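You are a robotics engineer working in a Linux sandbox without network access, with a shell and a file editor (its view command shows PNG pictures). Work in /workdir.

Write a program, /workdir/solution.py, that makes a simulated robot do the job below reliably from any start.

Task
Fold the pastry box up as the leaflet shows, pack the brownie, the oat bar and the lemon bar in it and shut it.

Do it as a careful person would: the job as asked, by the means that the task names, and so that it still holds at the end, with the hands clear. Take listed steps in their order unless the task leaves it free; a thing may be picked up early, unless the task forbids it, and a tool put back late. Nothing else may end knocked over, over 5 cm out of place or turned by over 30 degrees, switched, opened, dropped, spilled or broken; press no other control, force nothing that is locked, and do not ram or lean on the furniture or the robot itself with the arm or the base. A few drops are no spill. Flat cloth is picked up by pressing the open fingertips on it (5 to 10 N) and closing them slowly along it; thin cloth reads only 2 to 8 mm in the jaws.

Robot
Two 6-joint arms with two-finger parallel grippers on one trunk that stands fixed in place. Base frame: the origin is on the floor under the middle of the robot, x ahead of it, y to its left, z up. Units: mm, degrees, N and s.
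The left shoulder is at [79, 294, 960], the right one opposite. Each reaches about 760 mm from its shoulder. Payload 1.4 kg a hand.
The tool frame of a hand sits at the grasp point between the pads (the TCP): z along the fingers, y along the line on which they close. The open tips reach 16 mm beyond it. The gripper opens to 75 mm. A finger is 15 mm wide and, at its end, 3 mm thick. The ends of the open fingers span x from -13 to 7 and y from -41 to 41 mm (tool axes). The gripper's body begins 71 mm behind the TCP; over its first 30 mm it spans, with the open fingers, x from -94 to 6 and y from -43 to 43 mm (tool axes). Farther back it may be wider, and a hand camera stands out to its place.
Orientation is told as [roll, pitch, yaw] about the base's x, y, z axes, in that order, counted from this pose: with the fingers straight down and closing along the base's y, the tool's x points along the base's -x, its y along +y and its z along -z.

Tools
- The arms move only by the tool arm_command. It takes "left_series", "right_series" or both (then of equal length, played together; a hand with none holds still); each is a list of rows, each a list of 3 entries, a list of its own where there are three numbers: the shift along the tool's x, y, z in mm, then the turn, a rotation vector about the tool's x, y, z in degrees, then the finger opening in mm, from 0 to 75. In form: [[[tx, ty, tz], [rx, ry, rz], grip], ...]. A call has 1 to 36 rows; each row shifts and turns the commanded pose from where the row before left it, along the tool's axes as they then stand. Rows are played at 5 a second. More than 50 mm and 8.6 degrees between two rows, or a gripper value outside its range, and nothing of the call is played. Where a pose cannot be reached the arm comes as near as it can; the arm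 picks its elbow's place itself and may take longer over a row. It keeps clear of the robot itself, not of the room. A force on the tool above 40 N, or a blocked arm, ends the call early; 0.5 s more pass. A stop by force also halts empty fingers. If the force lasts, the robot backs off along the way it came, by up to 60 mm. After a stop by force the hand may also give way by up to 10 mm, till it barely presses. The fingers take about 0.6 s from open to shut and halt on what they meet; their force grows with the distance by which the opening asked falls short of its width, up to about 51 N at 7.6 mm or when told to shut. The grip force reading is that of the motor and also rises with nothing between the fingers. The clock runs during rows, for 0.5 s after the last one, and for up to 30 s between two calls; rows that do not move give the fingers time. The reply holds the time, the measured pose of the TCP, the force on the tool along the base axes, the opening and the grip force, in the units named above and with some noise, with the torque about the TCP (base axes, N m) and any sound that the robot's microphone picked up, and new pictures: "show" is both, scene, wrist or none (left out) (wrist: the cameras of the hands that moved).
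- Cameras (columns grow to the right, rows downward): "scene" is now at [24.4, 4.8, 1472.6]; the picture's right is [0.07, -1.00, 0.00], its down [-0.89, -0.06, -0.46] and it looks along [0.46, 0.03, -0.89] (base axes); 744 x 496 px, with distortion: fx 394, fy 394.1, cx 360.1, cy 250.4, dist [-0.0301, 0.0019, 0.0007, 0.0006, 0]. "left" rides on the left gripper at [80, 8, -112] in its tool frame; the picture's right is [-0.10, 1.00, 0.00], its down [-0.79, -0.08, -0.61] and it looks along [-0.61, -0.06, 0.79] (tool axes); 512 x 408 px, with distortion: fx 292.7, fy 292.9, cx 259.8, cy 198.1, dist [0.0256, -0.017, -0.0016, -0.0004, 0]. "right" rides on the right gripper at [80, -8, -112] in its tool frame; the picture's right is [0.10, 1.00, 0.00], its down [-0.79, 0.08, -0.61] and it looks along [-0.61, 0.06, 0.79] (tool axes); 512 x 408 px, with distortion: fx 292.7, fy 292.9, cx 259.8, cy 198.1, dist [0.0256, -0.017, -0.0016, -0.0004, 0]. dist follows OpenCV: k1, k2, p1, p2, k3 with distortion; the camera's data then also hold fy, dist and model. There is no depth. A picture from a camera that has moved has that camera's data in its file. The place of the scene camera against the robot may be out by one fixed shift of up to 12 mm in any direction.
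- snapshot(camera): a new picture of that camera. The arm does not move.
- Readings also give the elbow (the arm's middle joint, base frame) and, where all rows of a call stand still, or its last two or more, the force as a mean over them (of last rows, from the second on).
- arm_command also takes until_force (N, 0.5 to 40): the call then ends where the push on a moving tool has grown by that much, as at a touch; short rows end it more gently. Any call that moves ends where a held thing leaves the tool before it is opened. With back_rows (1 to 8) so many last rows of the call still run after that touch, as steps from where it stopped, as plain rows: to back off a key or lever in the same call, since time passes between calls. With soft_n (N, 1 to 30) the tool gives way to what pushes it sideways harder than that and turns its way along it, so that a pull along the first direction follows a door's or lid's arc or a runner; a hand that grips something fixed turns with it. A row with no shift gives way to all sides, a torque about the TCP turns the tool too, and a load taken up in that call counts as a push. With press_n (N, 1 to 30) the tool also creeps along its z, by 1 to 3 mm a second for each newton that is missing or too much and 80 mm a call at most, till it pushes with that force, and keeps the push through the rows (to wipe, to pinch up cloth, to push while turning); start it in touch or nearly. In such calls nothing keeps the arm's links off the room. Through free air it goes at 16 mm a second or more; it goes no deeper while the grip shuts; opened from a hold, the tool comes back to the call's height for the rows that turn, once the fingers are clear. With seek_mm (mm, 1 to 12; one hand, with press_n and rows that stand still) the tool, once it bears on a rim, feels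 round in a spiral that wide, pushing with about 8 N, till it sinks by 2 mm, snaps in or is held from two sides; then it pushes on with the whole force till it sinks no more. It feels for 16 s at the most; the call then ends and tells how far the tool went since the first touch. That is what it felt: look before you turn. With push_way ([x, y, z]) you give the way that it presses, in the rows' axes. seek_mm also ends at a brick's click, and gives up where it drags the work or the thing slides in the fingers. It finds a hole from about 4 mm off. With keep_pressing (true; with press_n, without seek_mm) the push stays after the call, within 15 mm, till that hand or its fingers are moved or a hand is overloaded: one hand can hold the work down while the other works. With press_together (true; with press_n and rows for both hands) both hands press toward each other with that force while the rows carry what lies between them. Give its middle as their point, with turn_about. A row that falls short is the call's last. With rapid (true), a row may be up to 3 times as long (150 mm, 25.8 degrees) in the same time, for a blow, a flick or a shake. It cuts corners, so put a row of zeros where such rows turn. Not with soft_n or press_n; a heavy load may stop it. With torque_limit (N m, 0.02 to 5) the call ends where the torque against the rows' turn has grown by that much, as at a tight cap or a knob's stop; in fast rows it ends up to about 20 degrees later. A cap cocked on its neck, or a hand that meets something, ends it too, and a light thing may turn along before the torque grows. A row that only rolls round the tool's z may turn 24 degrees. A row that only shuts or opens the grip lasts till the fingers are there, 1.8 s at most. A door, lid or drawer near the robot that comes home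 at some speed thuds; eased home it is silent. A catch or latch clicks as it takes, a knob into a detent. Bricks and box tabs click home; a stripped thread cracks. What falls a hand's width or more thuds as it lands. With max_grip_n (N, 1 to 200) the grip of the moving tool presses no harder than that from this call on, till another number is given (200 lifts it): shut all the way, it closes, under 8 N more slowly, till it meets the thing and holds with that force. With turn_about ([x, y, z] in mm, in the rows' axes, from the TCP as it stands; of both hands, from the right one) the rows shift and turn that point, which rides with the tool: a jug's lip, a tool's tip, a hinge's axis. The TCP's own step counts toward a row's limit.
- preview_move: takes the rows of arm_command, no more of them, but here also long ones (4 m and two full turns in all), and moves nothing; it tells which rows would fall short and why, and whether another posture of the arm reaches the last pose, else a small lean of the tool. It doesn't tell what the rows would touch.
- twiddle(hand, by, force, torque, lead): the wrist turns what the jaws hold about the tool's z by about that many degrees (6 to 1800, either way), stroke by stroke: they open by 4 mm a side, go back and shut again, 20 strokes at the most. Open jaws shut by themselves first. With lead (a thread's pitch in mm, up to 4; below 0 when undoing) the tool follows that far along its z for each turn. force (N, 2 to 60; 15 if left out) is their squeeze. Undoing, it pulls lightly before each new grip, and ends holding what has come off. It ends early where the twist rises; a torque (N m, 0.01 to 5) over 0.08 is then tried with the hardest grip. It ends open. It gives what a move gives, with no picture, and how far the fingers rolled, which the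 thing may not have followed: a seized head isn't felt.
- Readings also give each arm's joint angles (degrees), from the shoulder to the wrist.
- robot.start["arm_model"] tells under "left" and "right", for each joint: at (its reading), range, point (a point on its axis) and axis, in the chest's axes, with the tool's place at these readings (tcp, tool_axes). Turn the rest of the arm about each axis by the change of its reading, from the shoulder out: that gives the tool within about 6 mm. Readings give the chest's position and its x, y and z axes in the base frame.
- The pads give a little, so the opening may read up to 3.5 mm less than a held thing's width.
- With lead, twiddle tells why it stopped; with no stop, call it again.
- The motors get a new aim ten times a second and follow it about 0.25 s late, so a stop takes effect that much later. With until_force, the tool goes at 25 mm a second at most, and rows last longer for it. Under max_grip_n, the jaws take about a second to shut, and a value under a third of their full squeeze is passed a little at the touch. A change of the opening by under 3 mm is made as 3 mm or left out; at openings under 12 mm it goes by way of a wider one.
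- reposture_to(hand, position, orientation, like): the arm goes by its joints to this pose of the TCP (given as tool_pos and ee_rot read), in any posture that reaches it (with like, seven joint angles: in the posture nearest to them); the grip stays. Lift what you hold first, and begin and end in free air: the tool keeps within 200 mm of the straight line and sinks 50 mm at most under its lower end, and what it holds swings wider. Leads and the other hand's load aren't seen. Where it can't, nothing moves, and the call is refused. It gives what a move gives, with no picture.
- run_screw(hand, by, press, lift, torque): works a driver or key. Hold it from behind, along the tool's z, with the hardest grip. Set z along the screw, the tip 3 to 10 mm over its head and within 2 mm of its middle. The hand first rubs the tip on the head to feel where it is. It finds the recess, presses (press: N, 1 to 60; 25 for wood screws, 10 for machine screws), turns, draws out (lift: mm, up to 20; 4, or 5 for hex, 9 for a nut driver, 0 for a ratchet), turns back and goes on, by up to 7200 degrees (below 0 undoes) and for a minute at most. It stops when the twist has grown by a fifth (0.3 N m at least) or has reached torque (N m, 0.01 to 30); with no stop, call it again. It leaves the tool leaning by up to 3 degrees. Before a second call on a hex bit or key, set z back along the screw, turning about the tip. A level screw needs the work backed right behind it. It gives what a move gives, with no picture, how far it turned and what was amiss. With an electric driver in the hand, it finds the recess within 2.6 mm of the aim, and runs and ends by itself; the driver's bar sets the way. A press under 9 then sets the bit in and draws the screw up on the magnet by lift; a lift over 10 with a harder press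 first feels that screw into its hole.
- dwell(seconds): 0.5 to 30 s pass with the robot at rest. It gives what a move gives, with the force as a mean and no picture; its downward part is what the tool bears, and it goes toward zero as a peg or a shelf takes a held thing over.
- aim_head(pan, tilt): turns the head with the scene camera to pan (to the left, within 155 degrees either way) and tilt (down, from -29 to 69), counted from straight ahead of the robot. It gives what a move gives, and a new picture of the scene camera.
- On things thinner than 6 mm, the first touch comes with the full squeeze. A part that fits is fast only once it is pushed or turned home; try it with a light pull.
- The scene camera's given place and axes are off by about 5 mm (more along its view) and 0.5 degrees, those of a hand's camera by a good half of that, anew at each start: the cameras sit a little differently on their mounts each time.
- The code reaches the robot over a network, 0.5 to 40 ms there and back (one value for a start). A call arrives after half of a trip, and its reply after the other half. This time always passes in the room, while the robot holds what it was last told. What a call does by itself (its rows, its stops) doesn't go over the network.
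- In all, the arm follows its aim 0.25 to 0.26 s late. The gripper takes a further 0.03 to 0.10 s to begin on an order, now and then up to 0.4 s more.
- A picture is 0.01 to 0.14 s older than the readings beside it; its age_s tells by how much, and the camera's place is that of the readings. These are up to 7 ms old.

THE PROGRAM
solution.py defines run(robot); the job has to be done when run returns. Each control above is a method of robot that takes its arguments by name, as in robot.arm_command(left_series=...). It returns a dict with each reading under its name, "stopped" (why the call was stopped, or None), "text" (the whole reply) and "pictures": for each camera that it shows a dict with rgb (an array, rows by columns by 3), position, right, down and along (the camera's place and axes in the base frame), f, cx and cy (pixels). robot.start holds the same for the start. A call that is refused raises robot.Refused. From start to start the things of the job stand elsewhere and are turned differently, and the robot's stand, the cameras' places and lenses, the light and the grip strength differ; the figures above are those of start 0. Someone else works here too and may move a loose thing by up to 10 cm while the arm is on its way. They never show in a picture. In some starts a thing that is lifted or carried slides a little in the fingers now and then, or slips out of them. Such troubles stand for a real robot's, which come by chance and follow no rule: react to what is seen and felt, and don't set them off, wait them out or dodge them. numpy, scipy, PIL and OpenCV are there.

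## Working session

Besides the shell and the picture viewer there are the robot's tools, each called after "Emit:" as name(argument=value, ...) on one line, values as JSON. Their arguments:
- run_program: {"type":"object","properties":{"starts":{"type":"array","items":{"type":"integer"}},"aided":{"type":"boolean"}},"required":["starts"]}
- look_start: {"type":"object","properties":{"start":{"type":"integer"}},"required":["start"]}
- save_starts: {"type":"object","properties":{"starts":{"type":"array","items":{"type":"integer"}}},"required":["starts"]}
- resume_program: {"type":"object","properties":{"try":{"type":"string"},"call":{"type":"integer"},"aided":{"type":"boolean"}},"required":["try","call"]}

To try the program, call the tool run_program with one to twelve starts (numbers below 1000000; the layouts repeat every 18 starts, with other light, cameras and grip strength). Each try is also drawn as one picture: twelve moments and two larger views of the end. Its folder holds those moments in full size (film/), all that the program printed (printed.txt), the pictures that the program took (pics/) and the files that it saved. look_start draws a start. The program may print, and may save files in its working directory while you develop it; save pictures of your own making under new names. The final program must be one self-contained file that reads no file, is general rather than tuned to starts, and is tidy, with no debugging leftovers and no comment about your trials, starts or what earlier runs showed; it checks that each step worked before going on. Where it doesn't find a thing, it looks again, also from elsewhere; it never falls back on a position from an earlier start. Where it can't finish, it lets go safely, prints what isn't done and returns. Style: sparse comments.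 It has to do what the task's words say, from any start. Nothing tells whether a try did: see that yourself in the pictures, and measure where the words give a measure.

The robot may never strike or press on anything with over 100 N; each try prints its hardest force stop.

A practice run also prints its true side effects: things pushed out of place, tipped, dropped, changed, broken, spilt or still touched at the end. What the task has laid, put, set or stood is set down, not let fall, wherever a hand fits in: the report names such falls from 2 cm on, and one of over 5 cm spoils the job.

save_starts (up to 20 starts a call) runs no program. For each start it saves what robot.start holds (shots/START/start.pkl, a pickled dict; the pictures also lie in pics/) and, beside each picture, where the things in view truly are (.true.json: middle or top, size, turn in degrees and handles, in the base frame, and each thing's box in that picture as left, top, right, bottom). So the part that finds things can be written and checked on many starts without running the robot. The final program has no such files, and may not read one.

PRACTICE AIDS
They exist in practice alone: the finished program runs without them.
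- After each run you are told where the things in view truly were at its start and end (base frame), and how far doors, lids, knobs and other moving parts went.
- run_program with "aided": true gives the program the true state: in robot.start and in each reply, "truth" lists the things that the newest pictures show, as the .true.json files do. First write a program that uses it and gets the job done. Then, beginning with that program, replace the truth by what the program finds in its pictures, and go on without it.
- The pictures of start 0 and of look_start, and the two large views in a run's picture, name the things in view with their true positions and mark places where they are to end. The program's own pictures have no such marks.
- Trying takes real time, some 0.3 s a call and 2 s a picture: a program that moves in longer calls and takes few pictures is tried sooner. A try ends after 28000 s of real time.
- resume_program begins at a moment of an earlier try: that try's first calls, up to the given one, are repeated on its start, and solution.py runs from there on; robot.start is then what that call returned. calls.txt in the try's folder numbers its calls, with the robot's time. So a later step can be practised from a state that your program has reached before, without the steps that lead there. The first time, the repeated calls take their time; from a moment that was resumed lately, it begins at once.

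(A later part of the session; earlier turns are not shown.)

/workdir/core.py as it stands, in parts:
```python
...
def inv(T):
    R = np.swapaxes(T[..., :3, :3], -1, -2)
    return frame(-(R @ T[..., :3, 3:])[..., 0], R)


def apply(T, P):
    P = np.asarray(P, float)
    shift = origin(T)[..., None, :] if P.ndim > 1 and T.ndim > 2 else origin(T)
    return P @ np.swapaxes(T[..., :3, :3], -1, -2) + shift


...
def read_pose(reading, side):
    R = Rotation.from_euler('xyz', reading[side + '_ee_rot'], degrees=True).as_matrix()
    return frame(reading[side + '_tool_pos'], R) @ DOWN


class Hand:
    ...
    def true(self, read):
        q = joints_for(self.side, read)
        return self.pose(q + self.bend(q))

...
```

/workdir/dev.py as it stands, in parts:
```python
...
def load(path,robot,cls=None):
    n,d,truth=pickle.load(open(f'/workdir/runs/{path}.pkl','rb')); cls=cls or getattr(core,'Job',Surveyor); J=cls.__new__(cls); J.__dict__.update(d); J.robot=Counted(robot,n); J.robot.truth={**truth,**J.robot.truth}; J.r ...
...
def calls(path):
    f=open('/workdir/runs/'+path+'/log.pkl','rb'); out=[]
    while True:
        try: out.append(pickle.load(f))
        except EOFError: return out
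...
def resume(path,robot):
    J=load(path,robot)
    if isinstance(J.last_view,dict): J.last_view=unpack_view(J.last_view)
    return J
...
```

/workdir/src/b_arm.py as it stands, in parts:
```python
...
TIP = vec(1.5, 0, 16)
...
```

```bash
cd /workdir; cat src/g_survey.py src/h_cakes.py
```

```text
# ---------------------------------------------------------------- calibration on the flat blank

def finger_tip(view, guess):
    """The pixel of a dark fingertip that points up in the picture, in front of the card."""
    u, v = np.round(guess).astype(int)
    patch = cv2.GaussianBlur(view.rgb[v - 22:v + 30, u - 26:u + 27, 0].astype(np.float32), (0, 0), 0.6)
    bright, dark = np.median(patch[:20]), np.percentile(patch[-10:], 8)
    if dark > 0.65 * bright:
        return None
    cover = np.clip((bright - patch) / (bright - dark), 0, 1)
    solid = cv2.morphologyEx((cover > 0.5).astype(np.uint8), cv2.MORPH_OPEN, np.ones((3, 3), np.uint8))
    _, labels = cv2.connectedComponents(solid)
    low = labels[-1][labels[-1] > 0]
    if not len(low):
        return None
    finger = labels == np.bincount(low).argmax()
    top = np.flatnonzero(finger.any(1))[0]
    cover *= cv2.dilate(finger.astype(np.uint8), np.ones((5, 5), np.uint8))
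    width = cover.sum(1)
    if not 4 < top < 38 or width[top + 3] > 12:
        return None
    row = np.interp(2.5, np.maximum.accumulate(width[top - 3:top + 4]), np.arange(top - 3, top + 4))
    rows = slice(top, top + 3)
    column = (cover[rows] * np.arange(53)).sum() / cover[rows].sum()
    return vec(u - 26 + column, v - 22 + row)


def see_tips(hand, view, T, opening):
    """Fingertips that stand out against the card; T is the camera's pose in the box frame."""
    seen = []
    for point in [vec(6, 0, 16)] if opening < 4 else [vec(6, s * (opening / 2 + 0.9), 16) for s in (1, -1)]:
        guess = view.pixels(point, hand.lens)
        pixel = finger_tip(view, guess)
        around = view.rays(guess + lattice((-28, 0, 28), (-24, 0, 28))[:, :2], T)
        if pixel is not None and np.isfinite(card_distance(origin(T), around, {})).sum() > 7:
            seen.append((view, point, pixel))
    return seen


def fit_arm(hand):
    """Fits the arm's errors to its shots (read pose, camera's pose, whitening) and tips (view, point, pixel)."""
    if not hand.shots:
        return np.inf
    read, seen, whiten = (np.array(column) for column in zip(*hand.shots))

    def errors(x):
        hand.adopt(x)
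        poses = whiten @ twist(inv(seen) @ hand.true(read) @ hand.mount)[..., None]
        pixels = [(view.pixels(point, hand.mount) - pixel) / 0.8 for view, point, pixel in hand.tips]
        return np.concatenate([poses.ravel(), *pixels, x / hand.SPREAD])

    fit = least_squares(errors, hand.errors, loss='soft_l1', f_scale=3, x_scale=hand.SPREAD, max_nfev=10)
    hand.adopt(fit.x)
    return np.median(abs(fit.fun[:6 * len(read)]))


class Moved(Failed):
    pass


class Surveyor(Mover):
    """Finds the things in the room and calibrates the cameras and arms on the blank."""
    lost_at = vec(550, 0, TABLE)

    def survey(self):
        views = [self.view('scene')]
        rests = {'left': tip_at(vec(250, 380, 950), 15), 'right': tip_at(vec(200, -170, 950), 43)}
        for side in SIDE:
            self.fly(side, rests[side], 0)
        views = [self.turn_head(pan, 58) for pan in (40, 0)][::-1] + views
        self.eye = views[0].T
        for _ in range(3):
            self.map_room(views)
            self.clear_view(self.workspace())
            views = [self.look('scene')] + views
            if self.calibrate_head(views[0]):
                break
        else:
            raise Failed('could not find the blank')
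        self.map_room(views)
        self.calibrate(8, 4)
        self.anchor([self.look('scene')] + views)
        self.calibrated_at = self.box

    def workspace(self):
        return apply(self.table, lattice(np.arange(-350, 541, 45), np.arange(20, 440, 45)))

    def clear_view(self, points):
        points = points[~CHEST.hides(origin(self.eye), points)]
        for side in SIDE:
            if side not in self.busy and len(points):
                self.stand_aside(side, points)

    def map_room(self, views):
        for view in views:
            view.T = self.head_shift @ view.told @ self.head_error
        self.box, self.last_view = find_box(views, {}), views[0]
        plan = Plan(views)
        self.table, self.grey = find_table(plan, self.box)
        self.leaflet = find_leaflet(plan, origin(views[0].T), self.table, self.grey)
        self.blocks = furniture(self.table) + [leaflet_block(self.leaflet)]
        self.cakes = {}
        self.see_cakes(views)

    def card_on_ray(self, view, P):
        """How far beyond each point the view's ray through it meets the card."""
        eye, P = apply(inv(self.box), origin(view.T)), apply(inv(self.box), P)
        return card_distance(eye, unit(P - eye), self.angles) - norm(P - eye)

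    def missing(self):
        return [name for name in CAKES if name not in self.cakes and name not in self.packed]

    def see_cakes(self, views):
        """Forgets the cakes that the first view shows to be gone, and looks for all that are missing."""
        def in_tray(P):
            return (abs(apply(inv(self.box), P)[..., :2]) < 85).all(-1)

        def possible(P):
            Q = apply(inv(self.table), P)
            ok = (abs(Q[..., 0]) < TABLE_SIZE[0] / 2) & (Q[..., 1] > 0) & (Q[..., 1] < 520) | in_tray(P)
            ok &= ~self.blocks[-1].hides(origin(views[0].T), P, 10)
            ok[ok] = self.card_on_ray(views[0], P[ok]) > 0
            return ok

        for name, T in self.all_cakes().items():
            now, shown, seen = self.trace(views[0], name, self.grey, T, (5, 5, 10))
            if seen > 0.6 and (shown < 0.4 * seen or apart(now, T)[0] > 14):
                self.note('gone', name, now, shown, seen)
                self.lose(name)
        for name in self.missing():
            view, guess = spot_cake(views, name, self.grey, possible)
            T, shown, seen = self.trace(view, name, self.grey, guess, (8, 8, 50))
            self.note('cake', name, T, shown, seen)
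            if shown < max(0.3, 0.45 * seen):
                continue
            if in_tray(origin(T)) and locked(self.angles):
                self.packed[name] = inv(self.box) @ up(CARD) @ T
            else:
                self.cakes[name] = T

    def trace(self, view, name, grey, guess, spread):
        return fit_cake(view, name, grey, guess, spread, lambda P: self.card_on_ray(view, P) < 0)

    def lose(self, name):
        self.lost_at = origin(self.all_cakes()[name])
        (self.cakes if name in self.cakes else self.packed).pop(name)

    def seek_cakes(self):
        """Looks round for cakes that are missing, first where one was lost, then where the arms have hidden the table."""
        points = self.workspace()
        points = points[~CHEST.hides(origin(self.eye), points, 10)]
        unseen = np.ones(len(points), bool)
        for attempt, pan in enumerate((0, 0, 35, -35, 0)):
            if self.missing():
                near = unseen & (norm(points - self.lost_at) < 160)
                wanted = near if attempt < 2 and near.any() else unseen
                self.clear_view(points[wanted] if wanted.any() else points)
                view = self.turn_head(pan, 58)
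                self.see_cakes([view])
                unseen &= ~view.sees(points)
        self.turn_head(0, 58)
        if self.missing():
            raise Failed(f'cannot find the {self.missing()[0]}')

    def observe(self, loose=None, views=()):
        """Finds the box anew, with the loose angles (name: how far off it may be); views are hand pictures of it."""
        box = self.box
        for attempt in range(4):
            self.clear_view(apply(box, surface(self.angles, 60)) if attempt < 2 else self.workspace())
            views = [self.look('scene'), *(views if attempt == 0 else ())]
            if attempt:
                box = find_box(views, self.angles, self.box)
            angles = self.angles
            for name, spread in (loose or {}).items():
                angles = best_angles(views, box, angles, name, spread)
            box, angles, agree, expected = fit_box(views, box, angles, loose, reaches=(12, 8, 5, 3, 3))
            self.note('observe', box, {n: angles[n] for n in loose or {}}, agree, expected, views)
            if agree > max(40, 0.55 * expected):
                self.box, self.angles, self.last_view = box, angles, views[0]
                self.see_cakes(views[:1])
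                return
        raise Failed('lost sight of the box')

    def make_sure(self, side):
        """Raises if the box is no longer where it was last seen; where the arms hide it, that hand's camera tells."""
        def check(view):
            return fit_box([view], self.box, self.angles, spread=(3, 3, 1), reaches=(5, 3, 3))

        views = self.look('scene'), copy.copy(self.last_view)
        views[0].arms = views[1].arms = views[0].arms + views[1].arms
        (now, _, agree, _), (then, _, expected, _) = map(check, views)
        distance, angle = apart(now, then)
        moved = agree < 0.5 * expected or distance > 3 or angle > 1.2
        self.note('sure', distance, angle, agree, expected)
        if expected < 40:
            _, _, agree, expected = check(self.look(side))
            self.note('sure by hand', agree, expected)
            moved = agree < 0.25 * expected - 8
        if moved:
            raise Moved('the box has been moved')

    def calibrate_head(self, view):
        """Fits the scene camera's error and the blank's place to one picture of the blank."""
        box = find_box([view], {})
        T, whiten, count = locate_camera(view, inv(box) @ view.T, {}, (4, 3))

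        def errors(x):
            seen = box @ move(x[0], x[1], 0) @ turn(Z, x[2]) @ T
            return np.r_[whiten @ twist(inv(seen) @ view.told @ nudge(x[3:])), x[3:] / (7, 7, 9, 0.5, 0.5, 0.5)]

        if count >= 120:
            self.head_error = nudge(least_squares(errors, np.zeros(9)).x[3:])
        return count >= 120

    def calibration_poses(self, side, count):
        """Free poses from which the hand's camera sees much of the blank, as different as may be."""
        hand = self.hands[side]
        x, y = combinations((-50, 0, 50), range(-150, 231, 55)).T[..., None]
        swivel, pitch, roll, height = np.array([(0, 0, 0, 70), (55, 0, 0, 70), (-55, 0, 0, 70), (0, 35, 0, 70), (30, 10, 28, 70),
                                                (-30, 10, -28, 70), (0, 18, 0, 85), (35, 25, -20, 85), (-35, 25, 20, 85),
                                                (0, 38, 0, 150), (25, 35, -15, 150), (-25, 35, 15, 150)]).T
        centre = apply(self.box, vec(x, y, 0))
        R = attitude(heading(side, centre) + swivel, pitch, roll)
        ray = apply(R, vec(-0.35, 0, 0.94))
        camera = centre + ray * ((height + 120) / ray[..., 2])[..., None]
        T = (frame(camera) @ R @ move(-80, 0, 112))[centre[:, 0, 0] > 215].reshape(-1, 4, 4)
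        T = T[(self.margin(side, T, 75, tips=True) > 24) & (hand.joints(T)[:, 1] > -20)]
        q = hand.joints(T) * (2, 2, 1, 1, 1, 0.5)
        far = norm(origin(T) - origin(self.box)) / 5 + (T[:, 2, 3] - TABLE) / 3
        chosen = list(far.argsort()[:1])
        while len(chosen) < min(count, len(T)):
            chosen.append((norm(q[:, None] - q[chosen]).min(1) - 0.5 * far).argmax())
        return T[sorted(set(chosen), key=lambda i: q[i, 5])]

    def calibrate(self, count, tips):
        """Takes so many pictures of the blank with each hand and fits the arm to all that it has taken."""
        for side in SIDE:
            hand = self.hands[side]
            for attempt in range(4):
                earlier, before = list(hand.shots), self.box
                misfit = self.take_shots(side, count + attempt)
                self.observe()
                distance, angle = apart(before, self.box)
                self.note('calibrated', side, len(hand.shots), len(hand.tips), misfit, hand.errors)
                if distance > 1.5 or angle > 0.4 or misfit > 1.2:
                    hand.shots = earlier
                    hand.adopt(0 * hand.errors)
                    fit_arm(hand)
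                elif len(hand.shots) - len(earlier) > count / 2 and len(hand.tips) >= tips:
                    break
            else:
                raise Failed(f'could not calibrate the {side} arm')

    def take_shots(self, side, count):
        hand, misfit = self.hands[side], np.inf
        poses = self.calibration_poses(side, count)
        self.stand_aside(OTHER[side], avoid=hand.spheres(poses, 75))
        for i, pose in enumerate(poses[self.free_margin(side, poses, 75) > 12]):
            self.fly(side, pose, 75 * (i % 2))
            view = self.look(side)
            guesses = [(0, 0)] if hand.shots else [(0, 0), (4, 0), (-4, 0), (0, 4), (0, -4)]
            T, whiten, points = max((locate_camera(view, inv(self.box) @ view.T @ turn(X, a) @ turn(Y, b), self.angles) for a, b in guesses),
                                    key=lambda found: found[2])
            if points >= 60:
                hand.shots.append((view.read, self.box @ T, whiten))
                hand.tips += see_tips(hand, view, T, self.opening(side))
                misfit = fit_arm(hand)
        return misfit

    def anchor(self, views):
        """Moves the scene camera's frame onto the robot's, as the arms tell it."""
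        shift = np.mean([hand.errors[10:12] for hand in self.hands.values()], 0)
        self.head_shift = move(*-shift, 0)
        for hand in self.hands.values():
            hand.adopt(np.r_[hand.errors[:10], hand.errors[10:12] - shift, hand.errors[12:]])
            hand.shots = [(read, self.head_shift @ seen, whiten) for read, seen, whiten in hand.shots]
        self.map_room(views)

    def note(self, *words):
        pass
# ---------------------------------------------------------------- moving the cakes

def grasps(name, rough):
    """Poses of a hand that holds a cake, in the cake's frame, and their costs.

    Pitch adds to the reach; rough grasps add more by taking the cake at its near end or askew.
    """
    length, width, _ = CAKES[name]
    yaws = range(0, 360, 90 if length == width else 180)
    yaw, pitch = combinations(yaws, (0, 12, 24, 33, 41)).T
    poses, cost = turn(Z, yaw) @ tip_at(vec(0.35 * pitch - 11, 0, 4.5), 0, pitch, point=TOE), pitch / 8
    if not rough:
        return poses, cost
    yaw, pitch, skew = combinations(yaws, (33, 44, 50, 55), np.linspace(-1, 1, 5) * (18 if length == width else 28)).T
    s, c = sind(abs(skew)), cosd(skew)
    x = np.interp(pitch, (44, 55), (18, 10)) + (width * s - length * c) / 2
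    y = np.sign(skew) * (width / c + 2 * x * s / c - length * s - width * c) / 4
    more = turn(Z, yaw - skew) @ tip_at(vec(x, y, np.interp(pitch, (50, 55), (5, 9))), 0, pitch, point=TOE)
    return join(poses, more), np.r_[cost, 12 + pitch / 8 + abs(skew) / 3]


def cake_points(name, T):
    return apply(T, combinations((-0.5, -0.17, 0.17, 0.5), (-0.5, 0, 0.5), (0.3, 1)) * CAKES[name])


def slots(name):
    """Places for a cake in the tray, clear of the lid's wings and flap, and their costs: corners are best."""
    x, y, yaw = combinations(np.linspace(-1, 1, 13), np.linspace(-1, 1, 13), (0, 90, 180, 270)).T
    play = (76, 74) - np.where(yaw[:, None] % 180 == 0, CAKES[name][:2], CAKES[name][1::-1]) / 2
    return move(x * play[:, 0], 6 + y * play[:, 1], CARD) @ turn(Z, yaw), ((1 - abs(vec(x, y))) * play).sum(1) / 3


class Carrier(Surveyor):
    """Moves cakes out of the way and into the box."""

    def cake_room(self, name, T):
        """How far a cake at T keeps from the standing card and the other cakes."""
        card = surface(self.angles, 16)
        points = [apply(self.box, card[card[:, 2] > 8]), [(0, 0, 0)]]
        points += [cake_points(other, pose) for other, pose in self.all_cakes().items() if other != name]
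        return cake_block(name, T).distance(np.vstack(points)).min(-1)

    def grasp_margins(self, side, name, T, grips, opening):
        poses = up(vec(0, 25, 65 if T[0, 2, 3] > TABLE + 1 else 35)) @ (T[:, None] @ grips)[:, :, None]
        return np.minimum(self.margin(side, poses, opening, self.box, self.angles, [name]).min(-1), 15)

    def best_move(self, name, targets, cost):
        """The hand and the grasp for taking a cake to one of the targets, and that target."""
        parking = len(targets) and targets[0, 2, 3] < TABLE + 1
        grips, effort = grasps(name, rough=parking)
        room = np.minimum(1.5 * self.cake_room(name, targets) - 6, 15)
        best = np.argsort(cost - 1.5 * room + 1000 * (room <= 0))[:min(1200, (room > 0).sum())]
        targets, cost, room = targets[best], cost[best], room[best]
        moves = []
        for side in SIDE:
            pick = self.grasp_margins(side, name, self.cakes[name][None], grips, 75)[0]
            for i in np.argsort(effort - pick + 1000 * (pick <= 0))[:min(8, (pick > 0).sum(), len(targets))]:
                margin = np.minimum(self.grasp_margins(side, name, targets, grips[i:i + 1], CAKES[name][1] + 12)[:, 0], room)
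                score = np.where(margin > 5 * parking, 1.5 * margin + pick[i] - cost - effort[i], -np.inf)
                moves.append((score.max(), side, grips[i], targets[score.argmax()]))
        best = max(moves, key=lambda found: found[0], default=[-np.inf])
        return best[1:] if np.isfinite(best[0]) else None

    def free_places(self, name, card):
        """Places on the table for a cake, and their distances from the blank and from the card's points."""
        u, v, yaw = combinations(range(-480, 500, 24), range(55, 420, 24), range(0, 180, 30)).T
        T = self.table @ move(u, v, 0) @ turn(Z, yaw)
        T = T[(norm(origin(T) - (150, 0, TABLE)) < 620) & (self.room_gap(origin(T)[:, None] + 20 * Z, 0) > 50)]
        gap = cake_block(name, T).distance(np.vstack([card, apply(self.box, surface(self.angles))]) * (1, 1, 0) + TABLE * Z).min(-1)
        T, gap = T[gap > 22], gap[gap > 22]
        return join(T, T @ turn(Z, 180)), np.tile(gap, 2)

    def park(self, name, card=np.zeros((0, 3))):
        """Sets a cake down where it is easy to take, clear of the card's points; one out of reach is turned instead."""
        T, gap = self.free_places(name, card)
        grips, effort = (a[1::2] for a in grasps(name, False))
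        handy = np.max([(self.grasp_margins(side, name, T[:len(T) // 2], grips, 75) - effort).max(1) for side in SIDE], 0)
        cost = norm(origin(T) - origin(self.cakes[name])) / 25 - np.minimum(gap, 110 if len(card) else 50) / 4
        cost -= np.tile(handy.clip(-60), 2) * (0.5 if len(card) else 1)
        if self.carry(name, T, cost):
            return
        centre = origin(self.cakes[name])
        lanes = np.vstack([centre + np.arange(60, 230, 20)[:, None] * unit((shoulder_of(side) - centre) * (1, 1, 0)) for side in SIDE])
        for other, pose in self.cakes.items():
            if other != name and cake_block(other, pose).distance(lanes).min() < 18:
                return self.park(other, np.vstack([card, lanes]))
        self.turn_cake(name)

    def nearest_first(self):
        return sorted(self.cakes, key=lambda name: norm(origin(self.cakes[name])[:2]))

    def pack(self, name):
        places, cost = slots(name)
        if self.carry(name, self.box @ places, cost):
            self.packed[name] = inv(self.box) @ self.cakes.pop(name)
            self.observe()
        else:
            self.park(name)

    def table_shade(self, view, centre):
        ring = centre + lattice(range(-120, 121, 8), range(-120, 121, 8))
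        shades = shade_at(view, ring[view.sees(ring)])
        shades = shades[shades[:, 0] > np.median(shades[:, 0]) - 0.7]
        return np.median(shades[shades[:, 1] <= np.percentile(shades[:, 1], 35)], 0)

    def come_to(self, side, name, T, opening):
        """Takes a hand to T and finds the cake anew with its camera; gives the change of the cake's pose."""
        self.stand_aside(OTHER[side], avoid=self.hands[side].spheres(T, opening))
        self.fly(side, T, opening)
        view, before = self.look(side), self.cakes[name]
        cake, shown, seen = self.trace(view, name, self.table_shade(view, origin(before)), before, (8, 8, 30))
        self.note('close', name, cake, origin(cake) - origin(before), shown, seen, view)
        if seen < 0.25:
            return np.eye(4)
        if shown < 0.4 * seen:
            self.lose(name)
            raise Moved(f'the {name} has been moved')
        self.cakes[name] = cake
        return cake @ inv(before)

    def turn_cake(self, name):
        """Pushes a far cake at one end so that it turns toward the hand."""
        length, width, _ = CAKES[name]
        yaw, end, most = combinations(range(0, 360, 90 if length == width else 180), (1, -1), (30, 45, 60, 80)).T[..., None]
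        along = end * (length / 2 - 9)
        pivot = move(-(length ** 2 + width ** 2) / 13 / along, 0, 0)
        cakes = self.cakes[name] @ turn(Z, yaw) @ pivot @ turn(Z, end * (np.linspace(0, 1, 16) * (most + 18) - 18)) @ inv(pivot)
        tips = origin(cakes @ move(along, -width / 2 - 2, 0))
        room = np.minimum(self.cake_room(name, cakes[:, -1]), self.room_gap(cake_points(name, cakes[:, -1]), 0))
        grips, effort = grasps(name, True)
        then = np.max([(self.grasp_margins(side, name, cakes[:, -1], grips, 75) - effort / 2).max(1) for side in SIDE], 0)
        choices = []
        for side, swivel, pitch in itertools.product(SIDE, (0, 20, -20), (48, 55)):
            way = heading(side, tips[:, :1]) + swivel
            paths = tip_at(tips + 13 * Z, way, pitch)
            margin = self.margin(side, join(up(30) @ paths[:, :1], paths), 0, self.box, self.angles, [name]).min(1)
            facing = cosd(yaw_of(cakes) + 90 - way)[:, 3:].min(1)
            score = np.min([margin, 2 * room, 12 * (facing + 0.6)], 0).clip(None, 10)
            score = np.where(score > 0, score + then - most[:, 0] / 10, -np.inf)
            choices.append((score.max(), side, paths[score.argmax()], cakes[score.argmax(), -1]))
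        score, side, path, cake = max(choices, key=lambda choice: choice[0])
        if not np.isfinite(score):
            raise Failed(f'cannot reach the {name}')
        self.note('turn', name, side, self.cakes[name], cake, score)
        change = self.come_to(side, name, up(30) @ path[0], 0)
        if max(apart(change @ cake, cake)) > 14:
            return
        path, cake, self.busy[side] = change @ path, change @ cake, None
        self.go(side, join(up(vec(20, 12, 6, 2)) @ path[0], path, path[-1]))
        self.cakes[name] = cake
        self.go(side, up(vec(0, 2, 10, 20, 35)) @ back_off(path[-1], vec(4, 10, 14, 16, 16)))
        del self.busy[side]

    def carry(self, name, targets, cost):
        """Takes a cake to the best of the targets; tells whether it could reach one."""
        for _ in range(4):
            found = self.best_move(name, targets, cost)
            if found is None:
                return False
            side, grip, target = found
            planned = self.cakes[name] @ grip
            self.note('carry', name, side, self.cakes[name], target, apply(grip, TOE), np.degrees(np.arccos(-grip[2, 2])))
            self.stand_aside(OTHER[side], avoid=self.hands[side].spheres(line(planned, up(60) @ target @ grip, 60, 30), 75))
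            T = self.come_to(side, name, up(35) @ planned, 75) @ planned
            if max(apart(T, planned)) < 12 and self.grasp_margins(side, name, self.cakes[name][None], grip[None], 75).min() > -3:
                break
        else:
            raise Failed(f'cannot get hold of the {name}')
        self.busy[side] = None
        self.go(side, up(vec(30, 24, 18, 13, 8, 4, 1, 0)) @ T)
        for force in (3, 4, 5):
            self.go(side, T, [0] * (12 if force == 3 else 6), max_grip_n=force)
            self.note('gripped', self.opening(side), self.squeeze(side))
            if self.squeeze(side) > 3:
                break
        self.load = side, name, grip
        if not self.holds_cake():
            raise Failed(f'missed the {name}')
        self.go(side, up(vec(3, 8, 14, 18)) @ T, carrying=True)
        self.set_down(target)
        return True

    def set_down(self, target):
        side, name, grip = self.load
        lift = 70 if target[2, 3] > TABLE + 1 else 18
        self.fly(side, up(lift) @ target @ grip)
        self.go(side, up(np.r_[np.arange(lift, 8, -8), 5, 2, 0, -1, -1]) @ target @ grip, carrying=True)
        self.note('lowered', self.opening(side))
        if not self.holds_cake():
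            raise Slipped(f'lost the {name}')
        self.set_grip(side, self.opening(side) + 14, 4)
        self.cakes[name], self.load = target, None
        self.go(side, up(np.linspace(4, max(lift, 35), 6)) @ target @ grip)
        del self.busy[side]

    def holds_cake(self):
        side, name, _ = self.load
        return self.opening(side) > CAKES[name][1] - 8

    def load_margin(self, T):
        """How much room the carried cake has with the hand at T."""
        _, name, grip = self.load
        cake = T @ inv(grip)
        P = cake_points(name, cake)
        return 2 * np.min([self.cake_room(name, cake), self.room_gap(P, 0), CHEST.distance(P).min(-1), P[..., 2].min(-1) - TABLE - 11], 0)
```

```bash
cd /workdir; cat dev.py; sed -n 609,616p runs/089_start0/calls.txt | cut -c1-300; ls runs/089_start0 | head -20; ls runs/089_start0/pics | tail -8
```

```text
# development wrapper: call counter, truth, checkpoints
import sys,pickle,os,time
sys.path.insert(0,'/workdir')
import core
from core import *
np.set_printoptions(precision=1,suppress=True,linewidth=200)
class Counted:
    def __init__(s,robot,n=0): s.r=robot; s.n=n; s.start=robot.start; s.Refused=robot.Refused; s.truth={}; s.fresh=[]; s.job=None; s.log=open('log.pkl','wb'); s.take(robot.start)
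    def take(s,r):
        for t in r.get('truth') or []: s.truth[t['name'].replace('pastry box ','')]=t
        if r.get('truth'): s.fresh=[t['name'].replace('pastry box ','') for t in r['truth']]
    def __getattr__(s,k):
        f=getattr(s.r,k)
        def g(**a):
            s.n+=1
            try: r=f(**a)
            except s.Refused as e: print('  [%d] REFUSED'%s.n,k,e); s.n-=1; raise
            s.take(r)
            J=s.job; pickle.dump((s.n,k,a,{x:v for x,v in r.items() if x not in ('pictures','text','truth')},J and {x:h.command for x,h in J.hands.items()}),s.log); s.log.flush()
            for k2 in r:
                if not k2.startswith(('left','right','chest','head pan','time','text','pictures','truth','stop','taken')) or (k2=='stopped' and r[k2]): print('  [%d]'%s.n,k2,str(r[k2]).replace('the commanded pose is now the measured one','').replace('stopped in ','')[:110])
            for l in r['text'].split('\n'):
                if l.split(':')[0] not in r and 'joints allow' not in l and l.strip(): print('  [%d] TEXT'%s.n,l[:200])
            return r
        return g
def fmt(w):
    if isinstance(w,np.ndarray) and w.shape==(4,4): return '(%.1f %.1f %.0f y%.1f)'%(*origin(w)-(0,0,740),yaw_of(w))
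    if isinstance(w,dict): return '{'+' '.join(f'{k}={fmt(v)}' for k,v in w.items())+'}'
    return '%.1f'%w if isinstance(w,(float,np.floating)) else str(w)
SHORT={'front':'front wall','top':'wall top','inner':'inner wall','back':'back wall','lid':'lid','flap':'lid flap'}
for a,b in (('near','left'),('far','right')): SHORT.update({a+' side':b+' side',a+' front ear':b+' front ear',a+' back ear':b+' back ear',a+' wing':b+' lid wing'})
def tangles(r,fresh=False): return {k:r.truth[v]['now'] for k,v in SHORT.items() if v in r.truth and 'now' in r.truth[v] and (not fresh or v in r.fresh)}
def tbox(r):
    t=r.truth.get('pastry box'); return None if t is None else on_table(*t['centre'][:2],t['yaw'])
def pack_view(v):
    d={k:x for k,x in v.__dict__.items() if k not in ('rgb','colour','red','warm','tint')}; d['png']=cv2.imencode('.png',v.rgb)[1]; return d
def unpack_view(d):
    v=View(dict(rgb=cv2.imdecode(d['png'],1),right=X,down=Y,along=Z,position=(0,0,0),f=1,cx=0,cy=0)); v.__dict__.update(d); return v
def note(s,*w):
    r=s.robot
    if w[0]=='observe':
        _,box,ang,agree,expected,views=w; tb=tbox(r); ta=tangles(r)
        pickle.dump(dict(views=[pack_view(v) for v in views],before=s.box,angles=dict(s.angles),box=box,found=ang,tbox=tb,tangles=ta,fresh=tangles(r,True)),open('obs_%04d.pkl'%r.n,'wb'))
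        w=('observe',box,'%d/%d'%(agree,expected),*['%s %.0f>%.0f (%.0f)'%(k,s.angles.get(k,0),v,ta.get(k,np.nan)) for k,v in ang.items()])
        if tb is not None: w+=('err',np.r_[origin(box)[:2]-origin(tb)[:2],wrap(yaw_of(box)-yaw_of(tb))])
    if w[0]=='close':
        pickle.dump(dict(view=pack_view(w[-1]),name=w[1],near=s.cakes[w[1]],found=w[2],truth=r.truth.get(w[1])),open('close_%04d.pkl'%r.n,'wb')); w=w[:-1]
    if w[0]=='still': pickle.dump(dict(view=pack_view(w[-1]),name=w[1],near=s.cakes[w[1]]),open('still_%04d.pkl'%r.n,'wb')); w=w[:-1]
    if w[0] in ('close','cake') and w[1] in r.truth: t=r.truth[w[1]]; w+=('true',np.array(t['centre'][:2]),t['yaw'])
    if w[0]=='sure' and w[1]<1.5 and w[3]>0.8*w[4]: return
    if w[0]=='calibrated': w=w[:-1]
    print('[%d]'%r.n,*map(fmt,w),flush=True)
core.Surveyor.note=note
def save(name,J):
    r,rd=J.robot,J.reading; J.robot=None; J.reading={k:v for k,v in rd.items() if k!='pictures'}
    pickle.dump((r.n,J.__dict__,r.truth),open(name+'.pkl','wb')); J.robot,J.reading=r,rd; print('CHECKPOINT',name,'call',r.n)
def load(path,robot,cls=None):
    n,d,truth=pickle.load(open(f'/workdir/runs/{path}.pkl','rb')); cls=cls or getattr(core,'Job',Surveyor); J=cls.__new__(cls); J.__dict__.update(d); J.robot=Counted(robot,n); J.robot.truth={**truth,**J.robot.truth}; J.robot.job=J; return J
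def quiet(J): J.robot.aim_head(pan=150,tilt=-25)
def begin(robot,cls=None):
    J=(cls or getattr(core,'Job',Planner))(Counted(robot)); J.robot.job=J; return J
def calls(path):
    f=open('/workdir/runs/'+path+'/log.pkl','rb'); out=[]
    while True:
        try: out.append(pickle.load(f))
        except EOFError: return out
_settle=Rig.settle
def settle(s,side):
    c=s.hands[side].command; d,a=apart(c,read_pose(s.reading,side))
    if d>6 or a>2:
        q=joints_for(side,c); S=arm_spheres(side,q,s.opening(side)); g=CHEST.distance(S[:-3])-RADII[:-3]
        print('  [%d] HELD'%s.robot.n,side,'%.1f %.1f'%(d,a),'q',q,'dq',np.delete(s.reading[side+'_joint angles'],2)-q,'tip',apply(c,TIP),'chest',g.argmin(),g.min().round(),'F',s.reading[side+'_ft_force'])
    _settle(s,side)
Rig.settle=settle
_adv=core.Job.advance
def advance(s):
    if hasattr(s.robot,'truth'):
        r,rd=s.robot,s.reading; s.robot=None; s.reading={k:v for k,v in rd.items() if k!='pictures'}; d=dict(s.__dict__); d['last_view']=pack_view(s.last_view)
        d['hands']={k:copy.copy(h) for k,h in s.hands.items()}
        for h in d['hands'].values(): h.tips=[]
        pickle.dump((r.n,d,r.truth),open('ck%04d.pkl'%r.n,'wb')); s.robot,s.reading=r,rd
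        ta=tangles(r); bad={k:'%.0f/%.0f'%(s.angles.get(k,0),v) for k,v in ta.items() if abs(s.angles.get(k,0)-v)>9}
        if bad: print('  off:',bad)
    return _adv(s)
core.Job.advance=advance
def resume(path,robot):
    J=load(path,robot)
    if isinstance(J.last_view,dict): J.last_view=unpack_view(J.last_view)
    return J
def go(robot,path=None,stop=4):
    J=resume(path,robot) if path else begin(robot)
    if path: J.survey=lambda:None
    count=[0]
    def note2(*w):
        note(J,*w)
        if w[0]=='TROUBLE':
            count[0]+=1
            if count[0]>=stop: raise SystemError('enough')
    core.Surveyor.note=lambda s,*w:note2(*w)
    if path:
        del J.survey; core.Surveyor.survey=lambda s:None
    try: J.work(); print('ALL DONE')
    except (Failed,SystemError) as e: print('GAVE UP',e)
    except Exception:
        import traceback; print('CRASH',traceback.format_exc()[-900:])
    print('final',{k:round(v) for k,v in tangles(J.robot).items()}); quiet(J)

CHEAT=[False]
_obs=core.Surveyor.observe
def observe(s,loose=None,views=()):
    _obs(s,loose,views)
    if CHEAT[0] and hasattr(s.robot,'truth'):
        for k,v in tangles(s.robot,True).items():
            if k in (loose or {}) and abs(s.angles.get(k,0)-v)>6: print('  CHEAT',k); s.angles={**s.angles,k:v}
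core.Surveyor.observe=observe
def spy(J,*names):
    J.robot.snapshot(camera='scene'); t=tangles(J.robot); return ' '.join('%s=%.0f'%(k,t.get(k,np.nan)) for k in names)
def trace(J,side,*names):
    """prints the truth after every move"""
    play=Rig.play
    def p(s,*a,**k):
        try: play(s,*a,**k)
        finally:
            T=inv(s.box)@s.pose(side); print('   [%d]'%s.robot.n,spy(s,*names),'tip',apply(T,TIP),'o %.1f g %.1f'%(s.opening(side),s.squeeze(side)),np.round(s.reading[side+'_ft_force']))
    Rig.play=p
def one(robot,path):
    J=resume(path,robot); return J
def to_file(): sys.stdout=open('full.txt','w',buffering=1)
_go=go
def go(*a): to_file(); _go(*a)
609 1434.3 s arm_command
610 1437.8 s arm_command
611 1437.9 s snapshot
612 1439.8 s arm_command
613 1443.9 s arm_command
614 1445.4 s arm_command
615 1446.8 s arm_command
616 1451.0 s arm_command
calls.txt
ck0055.pkl
ck0073.pkl
ck0100.pkl
ck0118.pkl
ck0140.pkl
ck0167.pkl
ck0262.pkl
ck0286.pkl
ck0313.pkl
ck0339.pkl
ck0357.pkl
ck0375.pkl
ck0395.pkl
ck0412.pkl
ck0450.pkl
ck0469.pkl
ck0487.pkl
ck0505.pkl
ck0525.pkl
665_scene.json
665_scene.png
671_scene.json
671_scene.png
673_scene.json
673_scene.png
678_scene.json
678_scene.png
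```

```bash
cd /workdir; cat > e1.py <<'E'
from dev import *
np.set_printoptions(precision=1,suppress=True,linewidth=200)
class R: start={'truth':[]}; Refused=Exception
J=resume('089_start0/ck0608',R())
for n,k,a,r,c in calls('089_start0'):
    if 610<=n<=615 or 552<=n<=557:
        side='right' if n>600 else 'left'
        if side+'_tool_pos' in r:
            h=J.hands[side]; box=J.box if n>600 else resume('089_start0/ck0550',R()).box
            print(n,k,'tip',apply(inv(box)@h.true(read_pose(r,side)),TIP),'aim',apply(inv(box)@h.true(c[side]),TIP),r[side+'_ft_force'],r[side+'_joint angles'])
E
python3 e1.py; cat src/b_arm.py | head -120
```

```text
552 arm_command tip [  1.  -90.8  82. ] aim [  0.5 122.2  32.5] [-2.0, 1.8, 0.0] [44.7, 45.2, 0.0, 74.3, 64.0, 89.7, -27.5]
554 arm_command tip [  1.1 -92.1  58.7] aim [  0.  -92.   83.5] [1.7, -2.7, 4.2] [44.8, 47.1, 0.0, 76.5, 59.8, 89.7, -27.4]
555 arm_command tip [ -1.4 -88.   52.1] aim [  0.  -92.   58.5] [0.6, -1.9, 29.3] [44.8, 47.8, 0.0, 77.0, 59.7, 89.7, -27.5]
556 arm_command tip [  1.3 -90.7  58.7] aim [ -5.3 -95.6  37. ] [2.3, -2.2, 4.8] [44.8, 46.7, 0.0, 77.3, 59.2, 89.9, -27.5]
557 arm_command tip [  0.9 -91.2  79.7] aim [ -0.1 -92.1  58. ] [0.7, -0.8, -0.2] [44.8, 45.5, 0.0, 74.3, 63.8, 89.9, -27.5]
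610 arm_command tip [-35.2 -93.   84.9] aim [-57.7 -90.4  67. ] [-2.4, -1.6, -0.3] [37.2, 63.5, 0.0, 40.9, 64.1, 89.4, -92.8]
612 arm_command tip [-30.2 -92.9  60.6] aim [-35.2 -92.   83. ] [-0.2, -0.1, 0.5] [37.3, 66.3, 0.0, 40.8, 61.4, 89.5, -92.7]
613 arm_command tip [-37.6 -92.5  46.8] aim [-30.  -92.   58.5] [-0.6, -0.5, 26.6] [37.3, 66.8, 0.0, 42.8, 60.6, 89.4, -92.7]
614 arm_command tip [-30.3 -93.2  59.7] aim [-70.1 -78.7  16.4] [-4.4, -3.0, -0.5] [37.5, 66.3, 0.0, 41.2, 61.1, 90.2, -92.7]
615 arm_command tip [-35.  -93.6  81. ] aim [-30.8 -91.7  57.5] [2.0, 1.6, -0.3] [37.3, 64.1, 0.0, 40.6, 64.1, 89.8, -92.7]
# ---------------------------------------------------------------- the arms

DOWN = np.diag([-1.0, 1, -1, 1])
JOINT_LO = vec(-148, -88, 30, -88, 2, -118)
JOINT_HI = vec(173, 118, 175, 88, 178, 118)
JOINT_GIVE = vec(0.3, 0.19, 0.24, 3.0, 3.3, 4.0)  # degrees for each N m
UPPER, FORE, FORE_BEND = 264.0, math.hypot(245, 60), atand(60, 245)
TIP = vec(1.5, 0, 16)
TOE = vec(7, 0, 16)


def attitude(yaw, pitch=0, roll=0):
    """Fingers down and the camera behind, heading yaw; pitch swings the tips ahead, roll to the left."""
    return turn(Z, yaw) @ turn(Y, -pitch) @ turn(X, roll) @ DOWN


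def tip_at(p, yaw, pitch=0, roll=0, point=TIP):
    return frame(p) @ attitude(yaw, pitch, roll) @ frame(-point)


def back_off(T, distance):
    return T @ move(0, 0, -np.asarray(distance, float))


def shoulder_of(side):
    return vec(60, 300 * SIDE[side], 960)


def heading(side, p):
    d = p - shoulder_of(side)
    return atand(d[..., 1], d[..., 0])


def skeleton(side, q):
    """The tool's pose and the places of shoulder, elbow and both wrist joints."""
    s = SIDE[side]
    q0, q1, q2, q3, q4, q5 = np.moveaxis(q, -1, 0)[..., None]
    out = X * cosd(q0) - Y * s * sind(q0)
    across = Y * cosd(q0) + X * s * sind(q0)
    shoulder = shoulder_of(side) + 20 * out
    elbow = shoulder + UPPER * (out * sind(q1) + Z * cosd(q1))
    a = q1 + q2 - FORE_BEND
    wrist = elbow + FORE * (out * sind(a) + Z * cosd(a))
    a = q1 + q2 + q3
    link, x0 = out * sind(a) + Z * cosd(a), out * cosd(a) - Z * sind(a)
    z = link * sind(q4) - s * across * cosd(q4)
    y0 = link * s * cosd(q4) + across * sind(q4)
    x, y = x0 * cosd(q5) - s * y0 * sind(q5), s * x0 * sind(q5) + y0 * cosd(q5)
    knuckle = wrist + 74 * link
    return frame(knuckle + 44 * x + 166.3 * z, np.stack([x, y, z], -1)), (shoulder, elbow, wrist, knuckle, x0, across)


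def joints_for(side, T):
    """Joint angles for a tool pose; out of reach, the elbow's angle lies below its range."""
    s = SIDE[side]
    x, z = T[..., :3, 0], T[..., :3, 2]
    w = origin(T) - 44 * x - 166.3 * z - shoulder_of(side)
    az = atand(w[..., 1], w[..., 0])
    c, n = cosd(az), sind(az)
    x_out, x_across = x[..., 0] * c + x[..., 1] * n, x[..., 1] * c - x[..., 0] * n
    z_out, z_across = z[..., 0] * c + z[..., 1] * n, z[..., 1] * c - z[..., 0] * n
    pitch = wrap(atand(-z[..., 2], z_out) - 90) + 90
    swing = np.degrees(np.arcsin(np.clip(z_across, -1, 1)))
    r, h = np.hypot(w[..., 0], w[..., 1]) - 20 - 74 * cosd(pitch), w[..., 2] + 74 * sind(pitch)
    stretch = (r * r + h * h - UPPER ** 2 - FORE ** 2) / (2 * UPPER * FORE)
    bend = np.degrees(np.arccos(np.clip(stretch, -1, 1)))
    q1 = atand(r, h) - atand(FORE * sind(bend), UPPER + FORE * cosd(bend))
    q2 = bend + FORE_BEND
    roll = atand(x_across * cosd(swing) - (x_out * cosd(pitch) - x[..., 2] * sind(pitch)) * sind(swing),
                 -x_out * sind(pitch) - x[..., 2] * cosd(pitch))
    return vec(-s * az, q1, q2 - 80 * np.maximum(stretch - 1, 0), pitch + 90 - q1 - q2, 90 + s * swing, -s * roll)


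def slack(q):
    """Degrees that the tightest joint has left."""
    return np.minimum(q - JOINT_LO, JOINT_HI - q).min(-1)


def gravity_levers(side, q):
    """The weight's torque on each joint, in N m."""
    T, (shoulder, elbow, wrist, knuckle, x0, across) = skeleton(side, q)
    masses = [(12, (shoulder + elbow) / 2), (10, (elbow + wrist) / 2), (5, knuckle), (9, apply(T, (-40, 0, -105)))]
    pivots = [(shoulder, across), (elbow, across), (wrist, across), (knuckle, -SIDE[side] * x0)]
    torque = np.zeros(q.shape)
    for i, (p, axis) in enumerate(pivots):
        moment = sum(m * (c - p) for m, c in masses[i:])
        torque[..., i + 1] = (moment[..., 0] * axis[..., 1] - moment[..., 1] * axis[..., 0]) / 1000
    return torque


# Spheres (x, y, z, radius) that cover the hand, in the tool frame; a finger's y counts from its pad.
FINGER = np.array([(1.5, 1, 12, 4), (-4, 2, 2, 7), (-1, 3, -12, 8), (-20, 3, -10, 8), (-3, 7, -30, 10), (-22, 7, -27, 10),
                   (-42, 7, -24, 10), (-7, 11, -54, 14), (-40, 11, -52, 14), (-62, 10, -42, 12), (-80, 11, -60, 14)], float)
PALM = np.array([(x, y, -86, 22) for x in (-13, -43, -73) for y in (-23, 23)]
                + [(-43, 0, z, 31) for z in (-110, -140, -170)] + [(-80, 0, -108, 18)]
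                + [(10, 0, -125, 9), (35, 0, -125, 9), (60, 0, -125, 9), (87, 8, -121, 15), (87, -8, -121, 15)], float)
HAND = np.vstack([np.repeat(FINGER, 2, 0) * np.tile([(1, 1, 1, 1), (1, -1, 1, 1)], (len(FINGER), 1)), PALM])
JAW = np.r_[np.tile([0.5, -0.5], len(FINGER)), np.zeros(len(PALM))]
TIPS, FINGERS = 4, 2 * len(FINGER)
RADII = np.r_[HAND[:, 3], 42, 36, 44, 38, 38, 40, 52, 56, 56, 42, 42]


def arm_spheres(side, q, opening):
    """Centres of the spheres that cover a hand and its arm, fingertips first."""
    T, (shoulder, elbow, wrist, knuckle, x0, across) = skeleton(side, q)
    bulge = elbow + 60 * (sind(FORE_BEND) * (wrist - elbow) + cosd(FORE_BEND) * np.cross(wrist - elbow, across)) / FORE
    links = [knuckle - 60 * x0, knuckle] + [wrist + t * (bulge - wrist) for t in (0, 0.18, 0.36, 0.54, 0.74, 0.95)]
    links += [shoulder + t * (elbow - shoulder) for t in (1, 0.72, 0.48)]
    hand = apply(T, HAND[:, :3] + (np.asarray(opening, float)[..., None] * JAW)[..., None] * Y)
    return np.concatenate([hand, np.stack(links, -2)], -2)


def arm_gap(a, b):
    """How far two arms keep from each other."""
    squares = (a * a).sum(-1)[..., None] + (b * b).sum(-1)[..., None, :] - 2 * a @ np.swapaxes(b, -1, -2)
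    return (np.sqrt(np.maximum(squares, 0)) - RADII[:, None] - RADII).min((-1, -2))
```

```bash
cd /workdir; grep -h -A0 "carry \|gripped\|lowered" runs/*/full.txt runs/*/printed.txt 2>/dev/null | sed -E 's/\(.*\) \[/[/' | cut -c1-70 | awk '/carry/{printf "\n%s %s %s %s %s | ",$3,$4,$5,$(NF-1),$NF; next}{printf "%s %s %s; ",substr($2,1,1),$3,$4}' | grep "g " | tail -50; python3 -c "
import json
for s in (0,3,5,9,103):
    t=json.load(open(f'shots/{s}/pics/000_scene.true.json')); t=t if isinstance(t,list) else t.get('things',t)
    print([ (x['name'],x.get('size')) for x in t if x['name'] in ('brownie','oat bar','lemon bar')])
"
```

```text
lemon bar right ] 50.0 |   ; g 42.1 1.7;   ; 
lemon bar right ] 50.0 |   ; g 39.4 4.3; l 39.4 ;   ; 
oat bar right 4.5] 24.0 |   ; g 44.9 6.2; l 44.9 ;   ; 
brownie right [0.5 4.5] 33.0 |   ; g 51.0 2.5; l 51.0 ;   ; 
oat bar right ] 44.0 |   ; g 45.2 2.6; g 45.2 3.6; l 44.9 ;   ; 
oat bar left 4.5] 33.0 |   ; g 45.0 5.5; l 45.0 ;   ; 
lemon bar right ] 50.0 |   ; g 39.4 4.1; l 39.4 ;   ; 
brownie right [0.5 4.5] 33.0 |   ; g 49.4 2.7; g 49.4 2.3; g 45.4 7.0;   ; 
brownie right [0.5 4.5] 33.0 |   ; g 47.0 4.0;   ; 
brownie right [0.5 4.5] 33.0 |   ; g 46.7 4.7;   ; 
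brownie right [0.5 4.5] 33.0 |   ; g 46.7 4.8;   ; 
oat bar right 4.5] 0.0 |   ; g 44.9 5.8; l 44.9 ;   ; 
lemon bar right ] 55.0 |   ; g 38.3 6.8; l 38.3 ;   ; 
oat bar left ] 50.0 |   ; g 45.1 2.3; g 45.1 2.3; g 45.0 5.0; l 44.9 ;   ; 
oat bar right 4.5] 12.0 |   ; g 44.9 5.6; l 44.9 ;   ; 
brownie right [-2.6 4.5] 24.0 |   ; g 48.5 4.3; l 48.5 ;   ; 
lemon bar right 4.5] 24.0 |   ; g 38.2 7.0; l 38.2 ;   ; 
lemon bar right ] 50.0 |   ; g 42.1 1.7;   ; 
lemon bar right ] 50.0 |   ; g 39.4 4.3; l 39.4 ;   ; 
oat bar right 4.5] 24.0 |   ; g 44.9 6.2; l 44.9 ;   ; 
brownie right [0.5 4.5] 33.0 |   ; g 51.0 2.5; l 51.0 ;   ; 
[('brownie', [55.0, 55.0, 24.0]), ('oat bar', [85.0, 45.0, 22.0]), ('lemon bar', [70.0, 45.0, 21.0])]
[('brownie', [55.0, 55.0, 24.0]), ('oat bar', [85.0, 45.0, 22.0]), ('lemon bar', [70.0, 45.0, 21.0])]
[('brownie', [55.0, 55.0, 24.0]), ('oat bar', [85.0, 45.0, 22.0]), ('lemon bar', [70.0, 45.0, 21.0])]
[('brownie', [55.0, 55.0, 24.0]), ('oat bar', [85.0, 45.0, 22.0]), ('lemon bar', [70.0, 45.0, 21.0])]
[('brownie', [55.0, 55.0, 24.0]), ('oat bar', [85.0, 45.0, 22.0]), ('lemon bar', [70.0, 45.0, 21.0])]
```

```bash
cd /workdir; cat runs/089_start3/printed.txt | tail; cat lg.py; python3 - <<'E'
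from dev import *
for n,k,a,r,c in calls('089_start3'):
    if 179<=n<=186 or 194<=n<=198: print(n,k,r.get('time'),r.get('right_opening'),r.get('right_gripper_force'),a.get('max_grip_n'),len(a.get('right_series',[])),r.get('right_ft_force'))
E
```

```text
# lg.py run side first last : readings per call, with lag of the tips behind the command
from dev import *
C=calls(sys.argv[1]); sides=sys.argv[2].split(','); a,b=int(sys.argv[3]),int(sys.argv[4])
for i,(n,k,arg,r,cmd) in enumerate(C):
    if a<=n<=b and 'left_tool_pos' in r:
        s='%d %s'%(n,k[:5] if k!='arm_command' else 'x%d'%max(len(v) for x,v in arg.items() if 'series' in x))
        for side in sides:
            T=read_pose(r,side); c=C[min(i+1,len(C)-1)][4][side]
            s+=' | tip %s lag %s rot %s o %.1f g %.1f F %s'%(apply(T,TIP)-(0,0,740),apply(T,TIP)-apply(c,TIP),rotvec(inv(c)@T),r[side+'_opening'],r[side+'_gripper_force'],np.round(r[side+'_ft_force']))
        print(s,r.get('heard') or '')
179 snapshot None None None None 0 None
180 arm_command 445.1 74.8 0.0 None 8 [-1.9, -0.9, 1.5]
181 arm_command 449.4 49.4 2.7 3 12 [0.5, 0.5, 1.3]
182 arm_command 451.1 49.4 2.3 4 6 [0.0, 0.0, 0.7]
183 arm_command 452.8 45.4 7.0 5 6 [1.8, 1.6, 2.5]
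184 dwell 454.4 45.4 7.0 None 0 [2.5, 2.8, 2.3]
185 arm_command 455.1 45.4 6.7 None 1 [-4.0, -2.0, 0.4]
186 arm_command 456.6 61.3 0.2 200 4 [0.6, 0.0, -0.1]
194 snapshot None None None None 0 None
195 arm_command 503.9 74.8 0.1 None 8 [-4.3, -3.2, -1.0]
196 arm_command 508.0 47.0 4.0 3 12 [-0.1, 0.2, 0.2]
197 dwell 509.5 47.0 4.8 None 0 [-0.2, 1.0, 1.2]
198 arm_command 510.2 47.0 4.4 None 1 [-3.1, -2.1, 0.7]
```

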